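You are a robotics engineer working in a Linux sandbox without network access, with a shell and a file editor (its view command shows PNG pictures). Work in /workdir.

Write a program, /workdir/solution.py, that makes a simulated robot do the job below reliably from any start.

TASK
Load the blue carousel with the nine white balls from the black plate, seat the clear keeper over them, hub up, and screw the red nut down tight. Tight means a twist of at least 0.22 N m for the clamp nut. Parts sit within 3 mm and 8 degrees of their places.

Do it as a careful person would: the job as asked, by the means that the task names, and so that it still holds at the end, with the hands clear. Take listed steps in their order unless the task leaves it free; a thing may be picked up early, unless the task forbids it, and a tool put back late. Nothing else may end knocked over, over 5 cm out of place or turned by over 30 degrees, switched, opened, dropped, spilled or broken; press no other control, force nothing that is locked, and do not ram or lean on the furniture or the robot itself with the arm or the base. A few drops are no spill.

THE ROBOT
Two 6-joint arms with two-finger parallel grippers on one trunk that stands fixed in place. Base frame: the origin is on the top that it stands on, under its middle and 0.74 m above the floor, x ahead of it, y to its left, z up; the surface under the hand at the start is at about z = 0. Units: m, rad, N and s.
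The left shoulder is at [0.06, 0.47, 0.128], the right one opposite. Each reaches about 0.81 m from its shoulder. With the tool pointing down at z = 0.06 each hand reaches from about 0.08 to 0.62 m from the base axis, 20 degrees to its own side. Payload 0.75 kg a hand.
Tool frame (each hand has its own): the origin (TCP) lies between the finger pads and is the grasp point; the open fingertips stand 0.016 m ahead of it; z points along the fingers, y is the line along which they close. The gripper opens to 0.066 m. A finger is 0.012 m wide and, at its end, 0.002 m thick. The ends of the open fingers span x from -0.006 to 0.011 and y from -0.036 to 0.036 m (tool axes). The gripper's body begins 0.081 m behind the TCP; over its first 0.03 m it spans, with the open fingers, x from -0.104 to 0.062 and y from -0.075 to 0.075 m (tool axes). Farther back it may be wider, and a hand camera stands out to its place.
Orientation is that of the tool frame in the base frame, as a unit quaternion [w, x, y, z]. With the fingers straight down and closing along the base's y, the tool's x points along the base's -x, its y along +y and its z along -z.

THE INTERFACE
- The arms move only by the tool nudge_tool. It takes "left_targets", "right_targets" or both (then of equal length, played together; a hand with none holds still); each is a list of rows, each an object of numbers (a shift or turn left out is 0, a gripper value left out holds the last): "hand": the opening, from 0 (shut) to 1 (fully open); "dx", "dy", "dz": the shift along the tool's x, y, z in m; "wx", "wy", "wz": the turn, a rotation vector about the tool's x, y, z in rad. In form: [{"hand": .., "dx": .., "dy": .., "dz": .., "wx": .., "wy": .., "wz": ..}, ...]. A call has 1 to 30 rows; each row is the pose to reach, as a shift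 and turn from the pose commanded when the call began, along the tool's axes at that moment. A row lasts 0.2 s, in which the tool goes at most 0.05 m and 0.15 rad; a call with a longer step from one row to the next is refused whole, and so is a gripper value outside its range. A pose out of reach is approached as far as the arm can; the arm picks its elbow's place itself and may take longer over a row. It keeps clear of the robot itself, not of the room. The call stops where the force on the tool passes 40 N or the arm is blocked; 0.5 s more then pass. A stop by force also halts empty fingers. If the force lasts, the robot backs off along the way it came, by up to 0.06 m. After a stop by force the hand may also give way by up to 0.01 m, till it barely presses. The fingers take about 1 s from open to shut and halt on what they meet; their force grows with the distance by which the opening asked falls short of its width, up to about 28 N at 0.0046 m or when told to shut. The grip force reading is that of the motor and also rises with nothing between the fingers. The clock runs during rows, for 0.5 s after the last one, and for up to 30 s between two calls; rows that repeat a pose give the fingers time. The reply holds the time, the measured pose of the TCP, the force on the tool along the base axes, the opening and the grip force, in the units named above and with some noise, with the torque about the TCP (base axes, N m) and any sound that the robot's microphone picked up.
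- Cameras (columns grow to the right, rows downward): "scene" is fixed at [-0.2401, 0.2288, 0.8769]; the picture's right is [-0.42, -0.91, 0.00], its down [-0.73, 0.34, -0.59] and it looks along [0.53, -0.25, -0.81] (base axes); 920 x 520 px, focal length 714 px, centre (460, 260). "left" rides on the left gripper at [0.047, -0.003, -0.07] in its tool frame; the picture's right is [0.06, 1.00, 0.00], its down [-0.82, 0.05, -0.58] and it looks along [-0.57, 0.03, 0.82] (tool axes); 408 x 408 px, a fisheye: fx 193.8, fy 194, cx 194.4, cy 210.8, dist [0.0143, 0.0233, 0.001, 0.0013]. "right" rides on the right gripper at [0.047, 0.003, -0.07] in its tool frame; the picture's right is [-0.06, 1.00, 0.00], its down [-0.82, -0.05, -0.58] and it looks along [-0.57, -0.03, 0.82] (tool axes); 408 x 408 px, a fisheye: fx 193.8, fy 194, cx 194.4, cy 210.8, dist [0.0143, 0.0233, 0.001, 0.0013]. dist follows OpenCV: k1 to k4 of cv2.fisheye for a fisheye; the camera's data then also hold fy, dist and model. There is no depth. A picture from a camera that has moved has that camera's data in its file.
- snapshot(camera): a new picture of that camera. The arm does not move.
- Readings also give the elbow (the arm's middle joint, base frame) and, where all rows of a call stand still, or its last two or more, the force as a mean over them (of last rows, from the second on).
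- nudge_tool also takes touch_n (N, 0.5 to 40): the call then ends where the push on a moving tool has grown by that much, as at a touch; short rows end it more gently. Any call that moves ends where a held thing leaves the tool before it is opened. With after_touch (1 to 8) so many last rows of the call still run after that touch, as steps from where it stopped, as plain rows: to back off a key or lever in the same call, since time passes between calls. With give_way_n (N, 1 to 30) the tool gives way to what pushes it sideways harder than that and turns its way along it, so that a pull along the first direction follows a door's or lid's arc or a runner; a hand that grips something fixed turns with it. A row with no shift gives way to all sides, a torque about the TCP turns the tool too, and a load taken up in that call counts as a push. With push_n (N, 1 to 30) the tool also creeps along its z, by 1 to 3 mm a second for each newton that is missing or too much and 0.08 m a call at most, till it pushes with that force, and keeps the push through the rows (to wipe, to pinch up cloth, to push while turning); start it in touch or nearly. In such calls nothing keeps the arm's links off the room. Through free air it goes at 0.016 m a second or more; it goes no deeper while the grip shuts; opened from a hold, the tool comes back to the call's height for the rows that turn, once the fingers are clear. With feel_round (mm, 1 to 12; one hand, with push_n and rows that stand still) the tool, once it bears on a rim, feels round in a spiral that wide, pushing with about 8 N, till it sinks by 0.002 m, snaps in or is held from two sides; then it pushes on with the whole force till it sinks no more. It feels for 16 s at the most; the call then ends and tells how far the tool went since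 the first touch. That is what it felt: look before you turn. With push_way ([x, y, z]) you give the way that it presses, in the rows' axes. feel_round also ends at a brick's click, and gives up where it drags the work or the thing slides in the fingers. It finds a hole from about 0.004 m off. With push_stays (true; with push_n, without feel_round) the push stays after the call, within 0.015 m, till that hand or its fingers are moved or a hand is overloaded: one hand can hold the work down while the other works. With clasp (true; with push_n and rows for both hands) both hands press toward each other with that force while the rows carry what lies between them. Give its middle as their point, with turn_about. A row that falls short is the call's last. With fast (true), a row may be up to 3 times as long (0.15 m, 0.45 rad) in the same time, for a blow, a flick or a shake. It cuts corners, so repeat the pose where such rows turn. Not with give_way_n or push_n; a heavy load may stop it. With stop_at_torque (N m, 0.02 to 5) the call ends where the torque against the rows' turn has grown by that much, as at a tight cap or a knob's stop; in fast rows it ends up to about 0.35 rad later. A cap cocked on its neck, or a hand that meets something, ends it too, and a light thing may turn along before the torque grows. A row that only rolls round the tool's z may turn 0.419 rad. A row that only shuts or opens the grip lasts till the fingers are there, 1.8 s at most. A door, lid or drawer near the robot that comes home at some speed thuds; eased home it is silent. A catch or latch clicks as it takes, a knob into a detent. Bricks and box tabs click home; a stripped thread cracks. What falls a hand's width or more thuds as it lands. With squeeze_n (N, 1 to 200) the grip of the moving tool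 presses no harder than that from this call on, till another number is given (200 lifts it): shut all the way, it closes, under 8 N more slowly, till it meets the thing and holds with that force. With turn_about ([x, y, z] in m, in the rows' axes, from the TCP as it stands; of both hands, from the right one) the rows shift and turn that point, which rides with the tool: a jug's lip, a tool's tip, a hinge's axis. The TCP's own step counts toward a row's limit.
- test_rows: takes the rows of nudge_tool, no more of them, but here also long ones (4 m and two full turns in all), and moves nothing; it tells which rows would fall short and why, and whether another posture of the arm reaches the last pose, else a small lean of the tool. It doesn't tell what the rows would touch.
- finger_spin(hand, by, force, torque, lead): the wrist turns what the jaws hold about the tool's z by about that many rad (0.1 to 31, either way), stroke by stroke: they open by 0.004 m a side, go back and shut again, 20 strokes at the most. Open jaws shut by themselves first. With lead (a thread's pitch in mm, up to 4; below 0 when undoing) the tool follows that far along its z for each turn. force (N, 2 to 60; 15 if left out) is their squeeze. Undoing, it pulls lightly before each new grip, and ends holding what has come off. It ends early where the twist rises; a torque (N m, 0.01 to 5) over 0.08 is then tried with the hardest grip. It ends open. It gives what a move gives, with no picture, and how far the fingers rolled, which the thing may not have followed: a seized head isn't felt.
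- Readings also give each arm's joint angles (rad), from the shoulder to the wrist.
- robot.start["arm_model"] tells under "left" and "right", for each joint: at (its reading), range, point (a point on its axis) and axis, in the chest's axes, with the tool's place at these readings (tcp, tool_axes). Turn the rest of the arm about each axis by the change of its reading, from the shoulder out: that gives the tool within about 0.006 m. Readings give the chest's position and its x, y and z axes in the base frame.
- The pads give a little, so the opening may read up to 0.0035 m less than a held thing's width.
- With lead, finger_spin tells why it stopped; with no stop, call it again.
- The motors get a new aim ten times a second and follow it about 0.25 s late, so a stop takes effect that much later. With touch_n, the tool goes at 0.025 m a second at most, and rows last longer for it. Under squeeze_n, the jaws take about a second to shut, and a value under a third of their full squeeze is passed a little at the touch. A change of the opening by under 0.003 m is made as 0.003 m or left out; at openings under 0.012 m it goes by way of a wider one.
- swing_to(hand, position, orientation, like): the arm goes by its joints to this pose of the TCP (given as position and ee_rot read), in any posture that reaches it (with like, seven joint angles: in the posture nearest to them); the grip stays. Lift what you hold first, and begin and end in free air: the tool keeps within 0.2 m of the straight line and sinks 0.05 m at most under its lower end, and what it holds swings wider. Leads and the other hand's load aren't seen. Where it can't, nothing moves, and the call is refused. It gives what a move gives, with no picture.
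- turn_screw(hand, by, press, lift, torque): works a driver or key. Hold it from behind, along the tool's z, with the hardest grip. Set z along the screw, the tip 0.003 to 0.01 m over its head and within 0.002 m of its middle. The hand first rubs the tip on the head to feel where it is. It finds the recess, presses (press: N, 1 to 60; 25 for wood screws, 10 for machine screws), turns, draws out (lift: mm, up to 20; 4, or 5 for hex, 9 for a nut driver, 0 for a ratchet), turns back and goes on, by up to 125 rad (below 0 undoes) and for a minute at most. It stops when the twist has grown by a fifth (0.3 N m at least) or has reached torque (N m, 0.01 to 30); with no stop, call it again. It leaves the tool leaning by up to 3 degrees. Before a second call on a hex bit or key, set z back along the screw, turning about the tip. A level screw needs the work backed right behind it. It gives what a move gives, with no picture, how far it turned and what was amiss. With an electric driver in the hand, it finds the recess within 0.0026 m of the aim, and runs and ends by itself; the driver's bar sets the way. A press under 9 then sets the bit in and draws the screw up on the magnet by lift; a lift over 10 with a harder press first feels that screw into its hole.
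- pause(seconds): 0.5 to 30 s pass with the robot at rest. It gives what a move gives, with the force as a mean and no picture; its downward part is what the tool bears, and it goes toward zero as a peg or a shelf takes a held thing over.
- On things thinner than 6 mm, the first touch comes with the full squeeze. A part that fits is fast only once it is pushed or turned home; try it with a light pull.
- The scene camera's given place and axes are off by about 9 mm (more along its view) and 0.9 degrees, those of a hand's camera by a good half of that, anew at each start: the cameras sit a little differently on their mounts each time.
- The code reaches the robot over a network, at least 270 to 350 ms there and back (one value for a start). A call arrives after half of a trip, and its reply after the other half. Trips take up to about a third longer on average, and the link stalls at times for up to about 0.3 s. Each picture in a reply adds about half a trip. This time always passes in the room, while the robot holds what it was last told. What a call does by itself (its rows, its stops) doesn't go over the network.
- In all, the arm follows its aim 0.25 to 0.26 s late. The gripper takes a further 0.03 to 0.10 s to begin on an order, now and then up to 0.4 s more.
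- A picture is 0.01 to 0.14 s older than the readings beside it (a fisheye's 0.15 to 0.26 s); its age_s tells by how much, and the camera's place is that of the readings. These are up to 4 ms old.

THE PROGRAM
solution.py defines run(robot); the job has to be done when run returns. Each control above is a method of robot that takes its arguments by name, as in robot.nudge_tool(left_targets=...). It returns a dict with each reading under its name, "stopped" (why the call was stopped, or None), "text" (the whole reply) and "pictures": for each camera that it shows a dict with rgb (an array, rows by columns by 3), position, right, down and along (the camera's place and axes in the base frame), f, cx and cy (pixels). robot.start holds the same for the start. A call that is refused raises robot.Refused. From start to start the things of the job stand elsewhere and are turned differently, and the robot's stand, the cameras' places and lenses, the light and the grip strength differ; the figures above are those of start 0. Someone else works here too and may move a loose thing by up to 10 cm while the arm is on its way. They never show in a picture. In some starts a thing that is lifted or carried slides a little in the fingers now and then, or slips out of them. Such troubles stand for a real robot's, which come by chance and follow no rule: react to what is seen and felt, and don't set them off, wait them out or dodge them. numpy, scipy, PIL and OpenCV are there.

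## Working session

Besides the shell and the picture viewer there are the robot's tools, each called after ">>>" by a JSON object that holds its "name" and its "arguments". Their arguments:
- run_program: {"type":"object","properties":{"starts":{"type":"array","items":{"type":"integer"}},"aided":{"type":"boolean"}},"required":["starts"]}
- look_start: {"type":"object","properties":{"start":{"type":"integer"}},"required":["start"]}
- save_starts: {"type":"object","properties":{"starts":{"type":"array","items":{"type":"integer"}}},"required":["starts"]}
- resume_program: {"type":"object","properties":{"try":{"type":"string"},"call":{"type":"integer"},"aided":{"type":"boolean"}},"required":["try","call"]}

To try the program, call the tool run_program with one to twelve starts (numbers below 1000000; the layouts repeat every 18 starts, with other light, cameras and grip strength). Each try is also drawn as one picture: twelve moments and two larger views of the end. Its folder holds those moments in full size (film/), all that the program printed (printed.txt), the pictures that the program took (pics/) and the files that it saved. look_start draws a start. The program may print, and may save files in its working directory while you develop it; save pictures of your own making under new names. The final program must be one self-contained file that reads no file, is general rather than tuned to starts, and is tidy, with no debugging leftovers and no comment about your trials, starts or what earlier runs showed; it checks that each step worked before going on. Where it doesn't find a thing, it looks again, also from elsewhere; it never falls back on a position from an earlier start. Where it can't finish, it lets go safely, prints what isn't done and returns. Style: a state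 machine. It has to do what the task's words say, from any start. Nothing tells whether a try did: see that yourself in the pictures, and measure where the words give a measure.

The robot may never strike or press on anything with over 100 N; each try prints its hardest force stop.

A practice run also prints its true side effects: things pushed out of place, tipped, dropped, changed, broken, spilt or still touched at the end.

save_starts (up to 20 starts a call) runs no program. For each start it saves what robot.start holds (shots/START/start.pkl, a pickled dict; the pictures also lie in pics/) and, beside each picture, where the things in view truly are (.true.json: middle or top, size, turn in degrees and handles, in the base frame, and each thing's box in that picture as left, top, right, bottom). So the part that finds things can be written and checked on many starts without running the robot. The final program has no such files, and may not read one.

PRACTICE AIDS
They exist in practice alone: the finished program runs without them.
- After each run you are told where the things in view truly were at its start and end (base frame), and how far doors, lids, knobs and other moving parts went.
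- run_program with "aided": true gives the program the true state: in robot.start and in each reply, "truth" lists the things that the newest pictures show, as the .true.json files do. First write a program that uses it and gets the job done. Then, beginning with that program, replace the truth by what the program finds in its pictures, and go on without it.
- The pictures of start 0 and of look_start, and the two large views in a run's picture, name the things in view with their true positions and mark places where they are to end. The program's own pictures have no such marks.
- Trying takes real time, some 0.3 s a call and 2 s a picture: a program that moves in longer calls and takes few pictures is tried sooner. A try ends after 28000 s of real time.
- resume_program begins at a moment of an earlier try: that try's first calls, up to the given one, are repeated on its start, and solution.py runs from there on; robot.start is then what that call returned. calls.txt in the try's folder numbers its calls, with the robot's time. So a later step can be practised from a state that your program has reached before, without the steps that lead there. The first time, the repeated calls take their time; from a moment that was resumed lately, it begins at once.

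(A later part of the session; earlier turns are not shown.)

>>> {"name": "run_program", "arguments": {"starts": [200,201,202,203,204,205,206,207,208,209,210,211], "aided": false}}

```text
start 200: the program ran to its end; ended at 633 s after 224 calls; force stops 0; side effects: none; picture: runs/018_start200/film.png
truly, at the start (base frame, m): scan carousel middle [0.283, -0.056, 0.041], turned -87.0 degrees; sample ball middle [0.054, 0.243, 0.031], turned -93.0 degrees; sample ball middle [0.05, 0.173, 0.031], turned -93.0 degrees; sample ball middle [0.046, 0.104, 0.031], turned -93.0 degrees; sample ball middle [0.124, 0.239, 0.031], turned -93.0 degrees; sample ball middle [0.12, 0.169, 0.031], turned -93.0 degrees; sample ball middle [0.116, 0.099, 0.031], turned -93.0 degrees; sample ball middle [0.194, 0.235, 0.031], turned -93.0 degrees; sample ball middle [0.19, 0.165, 0.031], turned -93.0 degrees; sample ball middle [0.186, 0.095, 0.031], turned -93.0 degrees; ball keeper middle [0.249, -0.351, 0.009], turned -88.0 degrees; clamp nut middle [0.334, -0.208, 0.009], turned -164.0 degrees; pocket plate middle [0.12, 0.169, 0.008], turned -93.0 degrees
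truly, at the end (base frame, m): scan carousel middle [0.283, -0.056, 0.041], turned -87.0 degrees; sample ball middle [0.24, -0.113, 0.031], turned -54.0 degrees; sample ball middle [0.255, 0.01, 0.031], turned 20.0 degrees; sample ball middle [0.219, -0.023, 0.031], turned 108.0 degrees; sample ball middle [0.355, -0.065, 0.031], turned -60.0 degrees; sample ball middle [0.332, -0.109, 0.031], turned -123.0 degrees; sample ball middle [0.304, 0.013, 0.031], turned -97.0 degrees; sample ball middle [0.287, -0.128, 0.031], turned -91.0 degrees; sample ball middle [0.344, -0.017, 0.031], turned -117.0 degrees; sample ball middle [0.213, -0.072, 0.031], turned -95.0 degrees; ball keeper middle [0.283, -0.055, 0.056], turned -47.0 degrees; clamp nut middle [0.283, -0.056, 0.073], turned -176.0 degrees; pocket plate middle [0.12, 0.169, 0.008], turned -93.0 degrees
The nut bore a twist of 0.43 N m.
Done.

start 201: the program ran to its end; ended at 542 s after 202 calls; force stops 0; side effects: none; picture: runs/018_start201/film.png
truly, at the start (base frame, m): scan carousel middle [0.234, -0.033, 0.041], turned -101.0 degrees; sample ball middle [0.183, 0.27, 0.031], turned -82.0 degrees; sample ball middle [0.192, 0.2, 0.031], turned -82.0 degrees; sample ball middle [0.201, 0.131, 0.031], turned -82.0 degrees; sample ball middle [0.252, 0.279, 0.031], turned -82.0 degrees; sample ball middle [0.261, 0.21, 0.031], turned -82.0 degrees; sample ball middle [0.271, 0.14, 0.031], turned -82.0 degrees; sample ball middle [0.322, 0.288, 0.031], turned -82.0 degrees; sample ball middle [0.331, 0.219, 0.031], turned -82.0 degrees; sample ball middle [0.34, 0.149, 0.031], turned -82.0 degrees; ball keeper middle [0.296, -0.34, 0.009], turned -109.0 degrees; clamp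 nut middle [0.43, -0.123, 0.009], turned -169.0 degrees; pocket plate middle [0.261, 0.21, 0.008], turned -82.0 degrees
truly, at the end (base frame, m): scan carousel middle [0.233, -0.035, 0.041], turned -101.0 degrees; sample ball middle [0.302, -0.012, 0.031], turned -124.0 degrees; sample ball middle [0.271, 0.026, 0.031], turned -83.0 degrees; sample ball middle [0.161, -0.033, 0.031], turned -95.0 degrees; sample ball middle [0.177, -0.08, 0.031], turned -67.0 degrees; sample ball middle [0.3, -0.062, 0.031], turned -123.0 degrees; sample ball middle [0.223, 0.036, 0.031], turned -66.0 degrees; sample ball middle [0.179, 0.012, 0.031], turned -14.0 degrees; sample ball middle [0.219, -0.106, 0.031], turned -5.0 degrees; sample ball middle [0.268, -0.099, 0.031], turned -130.0 degrees; ball keeper middle [0.233, -0.036, 0.056], turned -61.0 degrees; clamp nut middle [0.233, -0.035, 0.073], turned -161.0 degrees; pocket plate middle [0.262, 0.21, 0.008], turned -82.0 degrees
The nut bore a twist of 0.38 N m.
Done.

start 202: the program ran to its end; ended at 614 s after 244 calls; force stops 0; side effects: none; picture: runs/018_start202/film.png
truly, at the start (base frame, m): scan carousel middle [0.235, -0.013, 0.041], turned -90.0 degrees; sample ball middle [0.015, 0.264, 0.031], turned -58.0 degrees; sample ball middle [0.052, 0.204, 0.031], turned -58.0 degrees; sample ball middle [0.089, 0.145, 0.031], turned -58.0 degrees; sample ball middle [0.075, 0.301, 0.031], turned -58.0 degrees; sample ball middle [0.112, 0.242, 0.031], turned -58.0 degrees; sample ball middle [0.149, 0.182, 0.031], turned -58.0 degrees; sample ball middle [0.134, 0.338, 0.031], turned -58.0 degrees; sample ball middle [0.171, 0.279, 0.031], turned -58.0 degrees; sample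 ball middle [0.208, 0.219, 0.031], turned -58.0 degrees; ball keeper middle [0.206, -0.288, 0.009], turned -95.0 degrees; clamp nut middle [0.433, -0.036, 0.009], turned 167.0 degrees; pocket plate middle [0.112, 0.242, 0.008], turned -58.0 degrees; battery pack middle [0.258, -0.844, 0.014], turned -4.0 degrees
truly, at the end (base frame, m): scan carousel middle [0.235, -0.014, 0.041], turned -91.0 degrees; sample ball middle [0.173, 0.023, 0.031], turned -32.0 degrees; sample ball middle [0.28, -0.071, 0.031], turned -42.0 degrees; sample ball middle [0.164, -0.026, 0.031], turned -25.0 degrees; sample ball middle [0.212, 0.053, 0.031], turned -75.0 degrees; sample ball middle [0.306, -0.029, 0.031], turned -58.0 degrees; sample ball middle [0.188, -0.069, 0.031], turned 5.0 degrees; sample ball middle [0.261, 0.052, 0.031], turned -16.0 degrees; sample ball middle [0.298, 0.02, 0.031], turned -104.0 degrees; sample ball middle [0.234, -0.087, 0.031], turned 49.0 degrees; ball keeper middle [0.235, -0.014, 0.056], turned -91.0 degrees; clamp nut middle [0.235, -0.015, 0.073], turned 160.0 degrees; pocket plate middle [0.111, 0.241, 0.008], turned -58.0 degrees; battery pack middle [0.258, -0.844, 0.014], turned -4.0 degrees
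The nut bore a twist of 0.45 N m.
Done.

start 203: the program ran to its end; ended at 609 s after 219 calls; force stops 0; side effects: none; picture: runs/018_start203/film.png
truly, at the start (base frame, m): scan carousel middle [0.214, -0.047, 0.041], turned -92.0 degrees; sample ball middle [0.214, 0.242, 0.031], turned -86.0 degrees; sample ball middle [0.219, 0.172, 0.031], turned -86.0 degrees; sample ball middle [0.223, 0.102, 0.031], turned -86.0 degrees; sample ball middle [0.283, 0.247, 0.031], turned -86.0 degrees; sample ball middle [0.288, 0.177, 0.031], turned -86.0 degrees; sample ball middle [0.293, 0.107, 0.031], turned -86.0 degrees; sample ball middle [0.353, 0.251, 0.031], turned -86.0 degrees; sample ball middle [0.358, 0.182, 0.031], turned -86.0 degrees; sample ball middle [0.363, 0.112, 0.031], turned -86.0 degrees; ball keeper middle [0.283, -0.324, 0.009], turned -99.0 degrees; clamp nut middle [0.357, -0.151, 0.009], turned 149.0 degrees; pocket plate middle [0.288, 0.177, 0.008], turned -86.0 degrees
truly, at the end (base frame, m): scan carousel middle [0.214, -0.049, 0.041], turned -92.0 degrees; sample ball middle [0.143, -0.058, 0.031], turned -72.0 degrees; sample ball middle [0.165, -0.102, 0.031], turned -47.0 degrees; sample ball middle [0.258, -0.106, 0.031], turned -124.0 degrees; sample ball middle [0.278, -0.016, 0.031], turned -121.0 degrees; sample ball middle [0.211, -0.121, 0.031], turned -93.0 degrees; sample ball middle [0.284, -0.064, 0.031], turned -78.0 degrees; sample ball middle [0.153, -0.01, 0.031], turned -134.0 degrees; sample ball middle [0.241, 0.018, 0.031], turned -75.0 degrees; sample ball middle [0.192, 0.02, 0.031], turned -138.0 degrees; ball keeper middle [0.214, -0.048, 0.056], turned -53.0 degrees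; clamp nut middle [0.214, -0.049, 0.073], turned 151.0 degrees; pocket plate middle [0.288, 0.177, 0.008], turned -86.0 degrees
The nut bore a twist of 0.39 N m.
Done.

start 204: the program ran to its end; ended at 648 s after 246 calls; force stops 0; side effects: none; picture: runs/018_start204/film.png
truly, at the start (base frame, m): scan carousel middle [0.285, -0.013, 0.041], turned -90.0 degrees; sample ball middle [0.132, 0.334, 0.031], turned -122.0 degrees; sample ball middle [0.094, 0.275, 0.031], turned -122.0 degrees; sample ball middle [0.057, 0.216, 0.031], turned -122.0 degrees; sample ball middle [0.191, 0.297, 0.031], turned -122.0 degrees; sample ball middle [0.154, 0.238, 0.031], turned -122.0 degrees; sample ball middle [0.116, 0.179, 0.031], turned -122.0 degrees; sample ball middle [0.25, 0.26, 0.031], turned -122.0 degrees; sample ball middle [0.213, 0.2, 0.031], turned -122.0 degrees; sample ball middle [0.175, 0.141, 0.031], turned -122.0 degrees; ball keeper middle [0.182, -0.238, 0.009], turned -98.0 degrees; clamp nut middle [0.443, -0.049, 0.009], turned -164.0 degrees; pocket plate middle [0.154, 0.238, 0.008], turned -122.0 degrees; battery pack middle [0.308, -0.844, 0.014], turned -4.0 degrees; turntable platter middle [0.222, -0.828, 0.005], turned -90.0 degrees
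truly, at the end (base frame, m): scan carousel middle [0.284, -0.015, 0.041], turned -91.0 degrees; sample ball middle [0.213, -0.026, 0.031], turned -138.0 degrees; sample ball middle [0.223, 0.022, 0.031], turned -145.0 degrees; sample ball middle [0.329, -0.071, 0.031], turned -114.0 degrees; sample ball middle [0.261, 0.053, 0.031], turned -107.0 degrees; sample ball middle [0.355, -0.029, 0.031], turned -142.0 degrees; sample ball middle [0.237, -0.069, 0.031], turned -141.0 degrees; sample ball middle [0.283, -0.087, 0.031], turned 151.0 degrees; sample ball middle [0.347, 0.02, 0.031], turned -150.0 degrees; sample ball middle [0.31, 0.052, 0.031], turned -106.0 degrees; ball keeper middle [0.284, -0.014, 0.056], turned -92.0 degrees; clamp nut middle [0.284, -0.015, 0.073], turned -161.0 degrees; pocket plate middle [0.153, 0.238, 0.008], turned -122.0 degrees; battery pack middle [0.308, -0.844, 0.014], turned -4.0 degrees; turntable platter middle [0.222, -0.828, 0.005], turned -90.0 degrees
The nut bore a twist of 0.41 N m.
Done.

start 205: the program ran to its end; ended at 597 s after 218 calls; force stops 0; side effects: none; picture: runs/018_start205/film.png
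truly, at the start (base frame, m): scan carousel middle [0.185, -0.013, 0.041], turned -90.0 degrees; sample ball middle [0.177, 0.337, 0.031], turned -123.0 degrees; sample ball middle [0.139, 0.278, 0.031], turned -123.0 degrees; sample ball middle [0.101, 0.22, 0.031], turned -123.0 degrees; sample ball middle [0.236, 0.299, 0.031], turned -123.0 degrees; sample ball middle [0.198, 0.24, 0.031], turned -123.0 degrees; sample ball middle [0.16, 0.182, 0.031], turned -123.0 degrees; sample ball middle [0.295, 0.261, 0.031], turned -123.0 degrees; sample ball middle [0.257, 0.202, 0.031], turned -123.0 degrees; sample ball middle [0.219, 0.143, 0.031], turned -123.0 degrees; ball keeper middle [0.113, -0.266, 0.009], turned -86.0 degrees; clamp nut middle [0.356, -0.074, 0.009], turned 152.0 degrees; pocket plate middle [0.198, 0.24, 0.008], turned -123.0 degrees
truly, at the end (base frame, m): scan carousel middle [0.185, -0.012, 0.041], turned -91.0 degrees; sample ball middle [0.248, 0.023, 0.031], turned -130.0 degrees; sample ball middle [0.21, 0.055, 0.031], turned -88.0 degrees; sample ball middle [0.138, -0.066, 0.031], turned -84.0 degrees; sample ball middle [0.114, -0.023, 0.031], turned -92.0 degrees; sample ball middle [0.23, -0.068, 0.031], turned -78.0 degrees; sample ball middle [0.123, 0.025, 0.031], turned -129.0 degrees; sample ball middle [0.256, -0.025, 0.031], turned -169.0 degrees; sample ball middle [0.161, 0.056, 0.031], turned -170.0 degrees; sample ball middle [0.184, -0.084, 0.031], turned -107.0 degrees; ball keeper middle [0.185, -0.011, 0.056], turned -91.0 degrees; clamp nut middle [0.185, -0.012, 0.073], turned 157.0 degrees; pocket plate middle [0.198, 0.24, 0.008], turned -123.0 degrees; battery pack middle [0.208, -0.844, 0.014],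 turned -4.0 degrees
The nut bore a twist of 0.38 N m.
Done.

start 206: the program ran to its end; ended at 567 s after 198 calls; force stops 0; side effects: none; picture: runs/018_start206/film.png
truly, at the start (base frame, m): scan carousel middle [0.212, -0.039, 0.041], turned -91.0 degrees; sample ball middle [0.204, 0.272, 0.031], turned -80.0 degrees; sample ball middle [0.216, 0.203, 0.031], turned -80.0 degrees; sample ball middle [0.227, 0.134, 0.031], turned -80.0 degrees; sample ball middle [0.273, 0.284, 0.031], turned -80.0 degrees; sample ball middle [0.285, 0.215, 0.031], turned -80.0 degrees; sample ball middle [0.296, 0.146, 0.031], turned -80.0 degrees; sample ball middle [0.342, 0.296, 0.031], turned -80.0 degrees; sample ball middle [0.354, 0.227, 0.031], turned -80.0 degrees; sample ball middle [0.366, 0.158, 0.031], turned -80.0 degrees; ball keeper middle [0.267, -0.354, 0.009], turned -107.0 degrees; clamp nut middle [0.406, -0.114, 0.009], turned 168.0 degrees; pocket plate middle [0.285, 0.215, 0.008], turned -80.0 degrees
truly, at the end (base frame, m): scan carousel middle [0.212, -0.039, 0.041], turned -91.0 degrees; sample ball middle [0.15, -0.002, 0.031], turned -113.0 degrees; sample ball middle [0.275, -0.005, 0.031], turned -98.0 degrees; sample ball middle [0.238, 0.028, 0.031], turned -52.0 degrees; sample ball middle [0.21, -0.111, 0.031], turned -99.0 degrees; sample ball middle [0.141, -0.05, 0.031], turned -59.0 degrees; sample ball middle [0.189, 0.029, 0.031], turned -24.0 degrees; sample ball middle [0.282, -0.053, 0.031], turned -133.0 degrees; sample ball middle [0.257, -0.096, 0.031], turned -59.0 degrees; sample ball middle [0.164, -0.093, 0.031], turned -57.0 degrees; ball keeper middle [0.212, -0.039, 0.056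], turned -52.0 degrees; clamp nut middle [0.212, -0.039, 0.073], turned 172.0 degrees; pocket plate middle [0.285, 0.215, 0.008], turned -80.0 degrees
The nut bore a twist of 0.38 N m.
Done.

start 207: the program ran to its end; ended at 582 s after 219 calls; force stops 0; side effects: none; picture: runs/018_start207/film.png
truly, at the start (base frame, m): scan carousel middle [0.185, -0.013, 0.041], turned -90.0 degrees; sample ball middle [0.097, 0.272, 0.031], turned -76.0 degrees; sample ball middle [0.114, 0.204, 0.031], turned -76.0 degrees; sample ball middle [0.131, 0.136, 0.031], turned -76.0 degrees; sample ball middle [0.165, 0.289, 0.031], turned -76.0 degrees; sample ball middle [0.182, 0.221, 0.031], turned -76.0 degrees; sample ball middle [0.199, 0.153, 0.031], turned -76.0 degrees; sample ball middle [0.233, 0.306, 0.031], turned -76.0 degrees; sample ball middle [0.25, 0.238, 0.031], turned -76.0 degrees; sample ball middle [0.267, 0.17, 0.031], turned -76.0 degrees; ball keeper middle [0.153, -0.276, 0.009], turned -83.0 degrees; clamp nut middle [0.374, -0.022, 0.009], turned 146.0 degrees; pocket plate middle [0.182, 0.221, 0.008], turned -76.0 degrees
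truly, at the end (base frame, m): scan carousel middle [0.186, -0.018, 0.041], turned -92.0 degrees; sample ball middle [0.249, 0.015, 0.031], turned -50.0 degrees; sample ball middle [0.114, -0.028, 0.031], turned -33.0 degrees; sample ball middle [0.125, 0.02, 0.031], turned -82.0 degrees; sample ball middle [0.213, 0.048, 0.031], turned -56.0 degrees; sample ball middle [0.23, -0.075, 0.031], turned -48.0 degrees; sample ball middle [0.164, 0.05, 0.031], turned -118.0 degrees; sample ball middle [0.183, -0.09, 0.031], turned -108.0 degrees; sample ball middle [0.137, -0.072, 0.031], turned -37.0 degrees; sample ball middle [0.256, -0.034, 0.031], turned 3.0 degrees; ball keeper middle [0.185, -0.019, 0.056], turned -92.0 degrees; clamp nut middle [0.186, -0.018, 0.073], turned 132.0 degrees; pocket plate middle [0.182, 0.221, 0.008], turned -76.0 degrees
The nut bore a twist of 0.37 N m.
Done.

start 208: the program ran to its end; ended at 609 s after 220 calls; force stops 0; side effects: none; picture: runs/018_start208/film.png
truly, at the start (base frame, m): scan carousel middle [0.235, -0.055, 0.041], turned -91.0 degrees; sample ball middle [0.139, 0.292, 0.031], turned -118.0 degrees; sample ball middle [0.105, 0.23, 0.031], turned -118.0 degrees; sample ball middle [0.072, 0.169, 0.031], turned -118.0 degrees; sample ball middle [0.2, 0.259, 0.031], turned -118.0 degrees; sample ball middle [0.167, 0.197, 0.031], turned -118.0 degrees; sample ball middle [0.134, 0.136, 0.031], turned -118.0 degrees; sample ball middle [0.262, 0.225, 0.031], turned -118.0 degrees; sample ball middle [0.228, 0.164, 0.031], turned -118.0 degrees; sample ball middle [0.195, 0.102, 0.031], turned -118.0 degrees; ball keeper middle [0.183, -0.291, 0.009], turned -90.0 degrees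; clamp nut middle [0.383, -0.141, 0.009], turned -166.0 degrees; pocket plate middle [0.167, 0.197, 0.008], turned -118.0 degrees
truly, at the end (base frame, m): scan carousel middle [0.149, -0.063, 0.041], turned -92.0 degrees; sample ball middle [0.087, -0.026, 0.031], turned -161.0 degrees; sample ball middle [0.126, 0.005, 0.031], turned -40.0 degrees; sample ball middle [0.193, -0.12, 0.031], turned -137.0 degrees; sample ball middle [0.077, -0.074, 0.031], turned -92.0 degrees; sample ball middle [0.101, -0.117, 0.031], turned -98.0 degrees; sample ball middle [0.175, 0.003, 0.031], turned -81.0 degrees; sample ball middle [0.219, -0.078, 0.031], turned -109.0 degrees; sample ball middle [0.212, -0.029, 0.031], turned -138.0 degrees; sample ball middle [0.146, -0.135, 0.031], turned -110.0 degrees; ball keeper middle [0.149, -0.063, 0.056], turned -92.0 degrees; clamp nut middle [0.149, -0.063, 0.073], turned -163.0 degrees; pocket plate middle [0.167, 0.197, 0.008], turned -118.0 degrees
check_pockets: the left hand's views of the carousel are unclear or disagree
The nut bore a twist of 0.38 N m.
Done.

start 209: the program ran to its end; ended at 623 s after 231 calls; force stops 0; side effects: none; picture: runs/018_start209/film.png
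truly, at the start (base frame, m): scan carousel middle [0.321, 0.006, 0.041], turned -89.0 degrees; sample ball middle [0.187, 0.359, 0.031], turned -108.0 degrees; sample ball middle [0.165, 0.292, 0.031], turned -108.0 degrees; sample ball middle [0.144, 0.226, 0.031], turned -108.0 degrees; sample ball middle [0.254, 0.337, 0.031], turned -108.0 degrees; sample ball middle [0.232, 0.27, 0.031], turned -108.0 degrees; sample ball middle [0.21, 0.204, 0.031], turned -108.0 degrees; sample ball middle [0.32, 0.315, 0.031], turned -108.0 degrees; sample ball middle [0.298, 0.248, 0.031], turned -108.0 degrees; sample ball middle [0.276, 0.182, 0.031], turned -108.0 degrees; ball keeper middle [0.288, -0.295, 0.009], turned -52.0 degrees; clamp nut middle [0.47, -0.087, 0.009], turned 160.0 degrees; pocket plate middle [0.232, 0.27, 0.008], turned -108.0 degrees; battery pack middle [0.308, -0.844, 0.014], turned -4.0 degrees; turntable platter middle [0.222, -0.828, 0.005], turned -90.0 degrees
truly, at the end (base frame, m): scan carousel middle [0.32, 0.008, 0.041], turned -90.0 degrees; sample ball middle [0.257, 0.043, 0.031], turned -173.0 degrees; sample ball middle [0.295, 0.075, 0.031], turned -81.0 degrees; sample ball middle [0.249, -0.005, 0.031], turned -93.0 degrees; sample ball middle [0.382, 0.043, 0.031], turned -117.0 degrees; sample ball middle [0.391, -0.005, 0.031], turned -138.0 degrees; sample ball middle [0.32, -0.065, 0.031], turned 3.0 degrees; sample ball middle [0.273, -0.048, 0.031], turned -99.0 degrees; sample ball middle [0.344, 0.075, 0.031], turned -127.0 degrees; sample ball middle [0.366, -0.048, 0.031], turned -139.0 degrees; ball keeper middle [0.319, 0.008, 0.056], turned -10.0 degrees; clamp nut middle [0.32, 0.007, 0.073], turned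 90.0 degrees; pocket plate middle [0.232, 0.27, 0.008], turned -108.0 degrees; battery pack middle [0.308, -0.844, 0.014], turned -4.0 degrees; turntable platter middle [0.222, -0.828, 0.005], turned -90.0 degrees
The nut bore a twist of 0.40 N m.
Done.

start 210: the program ran to its end; ended at 645 s after 236 calls; force stops 0; side effects: none; picture: runs/018_start210/film.png
truly, at the start (base frame, m): scan carousel middle [0.191, -0.006, 0.041], turned -90.0 degrees; sample ball middle [0.238, 0.288, 0.031], turned -63.0 degrees; sample ball middle [0.269, 0.225, 0.031], turned -63.0 degrees; sample ball middle [0.301, 0.163, 0.031], turned -63.0 degrees; sample ball middle [0.3, 0.319, 0.031], turned -63.0 degrees; sample ball middle [0.332, 0.257, 0.031], turned -63.0 degrees; sample ball middle [0.364, 0.194, 0.031], turned -63.0 degrees; sample ball middle [0.363, 0.351, 0.031], turned -63.0 degrees; sample ball middle [0.394, 0.289, 0.031], turned -63.0 degrees; sample ball middle [0.426, 0.226, 0.031], turned -63.0 degrees; ball keeper middle [0.2, -0.296, 0.009], turned -72.0 degrees; clamp nut middle [0.394, -0.106, 0.009], turned 170.0 degrees; pocket plate middle [0.332, 0.257, 0.008], turned -63.0 degrees
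truly, at the end (base frame, m): scan carousel middle [0.191, -0.008, 0.041], turned -91.0 degrees; sample ball middle [0.189, -0.08, 0.031], turned -76.0 degrees; sample ball middle [0.216, 0.059, 0.031], turned -47.0 degrees; sample ball middle [0.236, -0.064, 0.031], turned -41.0 degrees; sample ball middle [0.253, 0.027, 0.031], turned -93.0 degrees; sample ball middle [0.167, 0.06, 0.031], turned -126.0 degrees; sample ball middle [0.119, -0.02, 0.031], turned -53.0 degrees; sample ball middle [0.129, 0.028, 0.031], turned -116.0 degrees; sample ball middle [0.143, -0.063, 0.031], turned -47.0 degrees; sample ball middle [0.261, -0.022, 0.031], turned -6.0 degrees; ball keeper middle [0.191, -0.007, 0.056], turned -91.0 degrees; clamp nut middle [0.191, -0.008, 0.073], turned 141.0 degrees; pocket plate middle [0.332, 0.257, 0.008], turned -63.0 degrees; battery pack middle [0.258, -0.844, 0.014], turned -4.0 degrees
seat_keeper: the right arm was stopped: stopped in row 11 (right hand): the held thing left the tool; the commanded pose is now the measured one
The nut bore a twist of 0.42 N m.
Done.

start 211: the program ran to its end; ended at 649 s after 236 calls; force stops 0; side effects: none; picture: runs/018_start211/film.png
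truly, at the start (base frame, m): scan carousel middle [0.219, -0.06, 0.041], turned -89.0 degrees; sample ball middle [0.19, 0.276, 0.031], turned -99.0 degrees; sample ball middle [0.179, 0.206, 0.031], turned -99.0 degrees; sample ball middle [0.168, 0.137, 0.031], turned -99.0 degrees; sample ball middle [0.259, 0.265, 0.031], turned -99.0 degrees; sample ball middle [0.248, 0.196, 0.031], turned -99.0 degrees; sample ball middle [0.237, 0.126, 0.031], turned -99.0 degrees; sample ball middle [0.328, 0.254, 0.031], turned -99.0 degrees; sample ball middle [0.317, 0.185, 0.031], turned -99.0 degrees; sample ball middle [0.306, 0.115, 0.031], turned -99.0 degrees; ball keeper middle [0.213, -0.32, 0.009], turned -98.0 degrees; clamp nut middle [0.367, -0.21, 0.009], turned 177.0 degrees; pocket plate middle [0.248, 0.196, 0.008], turned -99.0 degrees
truly, at the end (base frame, m): scan carousel middle [0.219, -0.063, 0.041], turned -90.0 degrees; sample ball middle [0.157, -0.027, 0.031], turned -146.0 degrees; sample ball middle [0.29, -0.076, 0.031], turned -78.0 degrees; sample ball middle [0.265, -0.119, 0.031], turned -128.0 degrees; sample ball middle [0.148, -0.076, 0.031], turned -101.0 degrees; sample ball middle [0.195, 0.004, 0.031], turned -38.0 degrees; sample ball middle [0.173, -0.119, 0.031], turned -96.0 degrees; sample ball middle [0.244, 0.004, 0.031], turned -136.0 degrees; sample ball middle [0.219, -0.136, 0.031], turned -115.0 degrees; sample ball middle [0.282, -0.028, 0.031], turned -129.0 degrees; ball keeper middle [0.219, -0.063, 0.056], turned -50.0 degrees; clamp nut middle [0.219, -0.064, 0.073], turned 179.0 degrees; pocket plate middle [0.248, 0.196, 0.008], turned -99.0 degrees
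The nut bore a twist of 0.39 N m.
Done.
```

```bash
cd /workdir && ls runs/018_start200 runs/018_start200/film && head -5 runs/018_start200/calls.txt | cut -c1-200; cat > chk.py <<'EOF'
import numpy as np
# end states as reported: carousel (x,y,yaw), balls, keeper (x,y,z,yaw), nut (x,y,z), in mm
D={
200:((283,-56,-87),[(240,-113),(255,10),(219,-23),(355,-65),(332,-109),(304,13),(287,-128),(344,-17),(213,-72)],(283,-55,56,-47),(283,-56,73)),
201:((233,-35,-101),[(302,-12),(271,26),(161,-33),(177,-80),(300,-62),(223,36),(179,12),(219,-106),(268,-99)],(233,-36,56,-61),(233,-35,73)),
202:((235,-14,-91),[(173,23),(280,-71),(164,-26),(212,53),(306,-29),(188,-69),(261,52),(298,20),(234,-87)],(235,-14,56,-91),(235,-15,73)),
203:((214,-49,-92),[(143,-58),(165,-102),(258,-106),(278,-16),(211,-121),(284,-64),(153,-10),(241,18),(192,20)],(214,-48,56,-53),(214,-49,73)),
204:((284,-15,-91),[(213,-26),(223,22),(329,-71),(261,53),(355,-29),(237,-69),(283,-87),(347,20),(310,52)],(284,-14,56,-92),(284,-15,73)),
205:((185,-12,-91),[(248,23),(210,55),(138,-66),(114,-23),(230,-68),(123,25),(256,-25),(161,56),(184,-84)],(185,-11,56,-91),(185,-12,73)),
206:((212,-39,-91),[(150,-2),(275,-5),(238,28),(210,-111),(141,-50),(189,29),(282,-53),(257,-96),(164,-93)],(212,-39,56,-52),(212,-39,73)),
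207:((186,-18,-92),[(249,15),(114,-28),(125,20),(213,48),(230,-75),(164,50),(183,-90),(137,-72),(256,-34)],(185,-19,56,-92),(186,-18,73)),
208:((149,-63,-92),[(87,-26),(126,5),(193,-120),(77,-74),(101,-117),(175,3),(219,-78),(212,-29),(146,-135)],(149,-63,56,-92),(149,-63,73)),
209:((320,8,-90),[(257,43),(295,75),(249,-5),(382,43),(391,-5),(320,-65),(273,-48),(344,75),(366,-48)],(319,8,56,-10),(320,7,73)),
210:((191,-8,-91),[(189,-80),(216,59),(236,-64),(253,27),(167,60),(119,-20),(129,28),(143,-63),(261,-22)],(191,-7,56,-91),(191,-8,73)),
211:((219,-63,-90),[(157,-27),(290,-76),(265,-119),(148,-76),(195,4),(173,-119),(244,4),(219,-136),(282,-28)],(219,-63,56,-50),(219,-64,73)),
}
for s,(c,b,k,n) in D.items():
    a=np.radians(c[2]+40*np.arange(9));seat=np.array(c[:2])+72*np.c_[np.cos(a),np.sin(a)]
    d=np.linalg.norm(np.array(b)[:,None]-seat,axis=2)
    print(s,'pockets',len(set(d.argmin(1))),'worst ball mm %.1f'%d.min(1).max(),'keeper mm %.1f'%np.hypot(k[0]-c[0],k[1]-c[1]),'deg',(k[3]-c[2]+20)%40-20,'nut mm %.1f'%np.hypot(n[0]-c[0],n[1]-c[1]))
EOF
python3 chk.py
```

```text
runs/018_start200:
calls.txt
film
film.png
pics
printed.txt
solution.py

runs/018_start200/film:
00_0s.png
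01_22s.png
02_59s.png
03_90s.png
04_119s.png
05_152s.png
06_214s.png
07_275s.png
08_346s.png
09_425s.png
10_532s.png
11_633s.png
1 0.3 s snapshot
2 2.9 s swing_to
3 7.6 s nudge_tool
4 8.7 s swing_to
5 13.1 s nudge_tool
200 pockets 9 worst ball mm 0.7 keeper mm 1.0 deg 0 nut mm 0.0
201 pockets 9 worst ball mm 1.3 keeper mm 1.0 deg 0 nut mm 0.0
202 pockets 9 worst ball mm 1.3 keeper mm 0.0 deg 0 nut mm 1.0
203 pockets 9 worst ball mm 1.1 keeper mm 1.0 deg -1 nut mm 0.0
204 pockets 9 worst ball mm 0.7 keeper mm 1.0 deg -1 nut mm 0.0
205 pockets 9 worst ball mm 0.8 keeper mm 1.0 deg 0 nut mm 0.0
206 pockets 9 worst ball mm 1.1 keeper mm 0.0 deg -1 nut mm 0.0
207 pockets 9 worst ball mm 1.1 keeper mm 1.4 deg 0 nut mm 0.0
208 pockets 9 worst ball mm 1.5 keeper mm 0.0 deg 0 nut mm 0.0
209 pockets 9 worst ball mm 1.2 keeper mm 1.0 deg 0 nut mm 1.0
210 pockets 9 worst ball mm 1.2 keeper mm 1.0 deg 0 nut mm 0.0
211 pockets 9 worst ball mm 1.2 keeper mm 0.0 deg 0 nut mm 1.0
```

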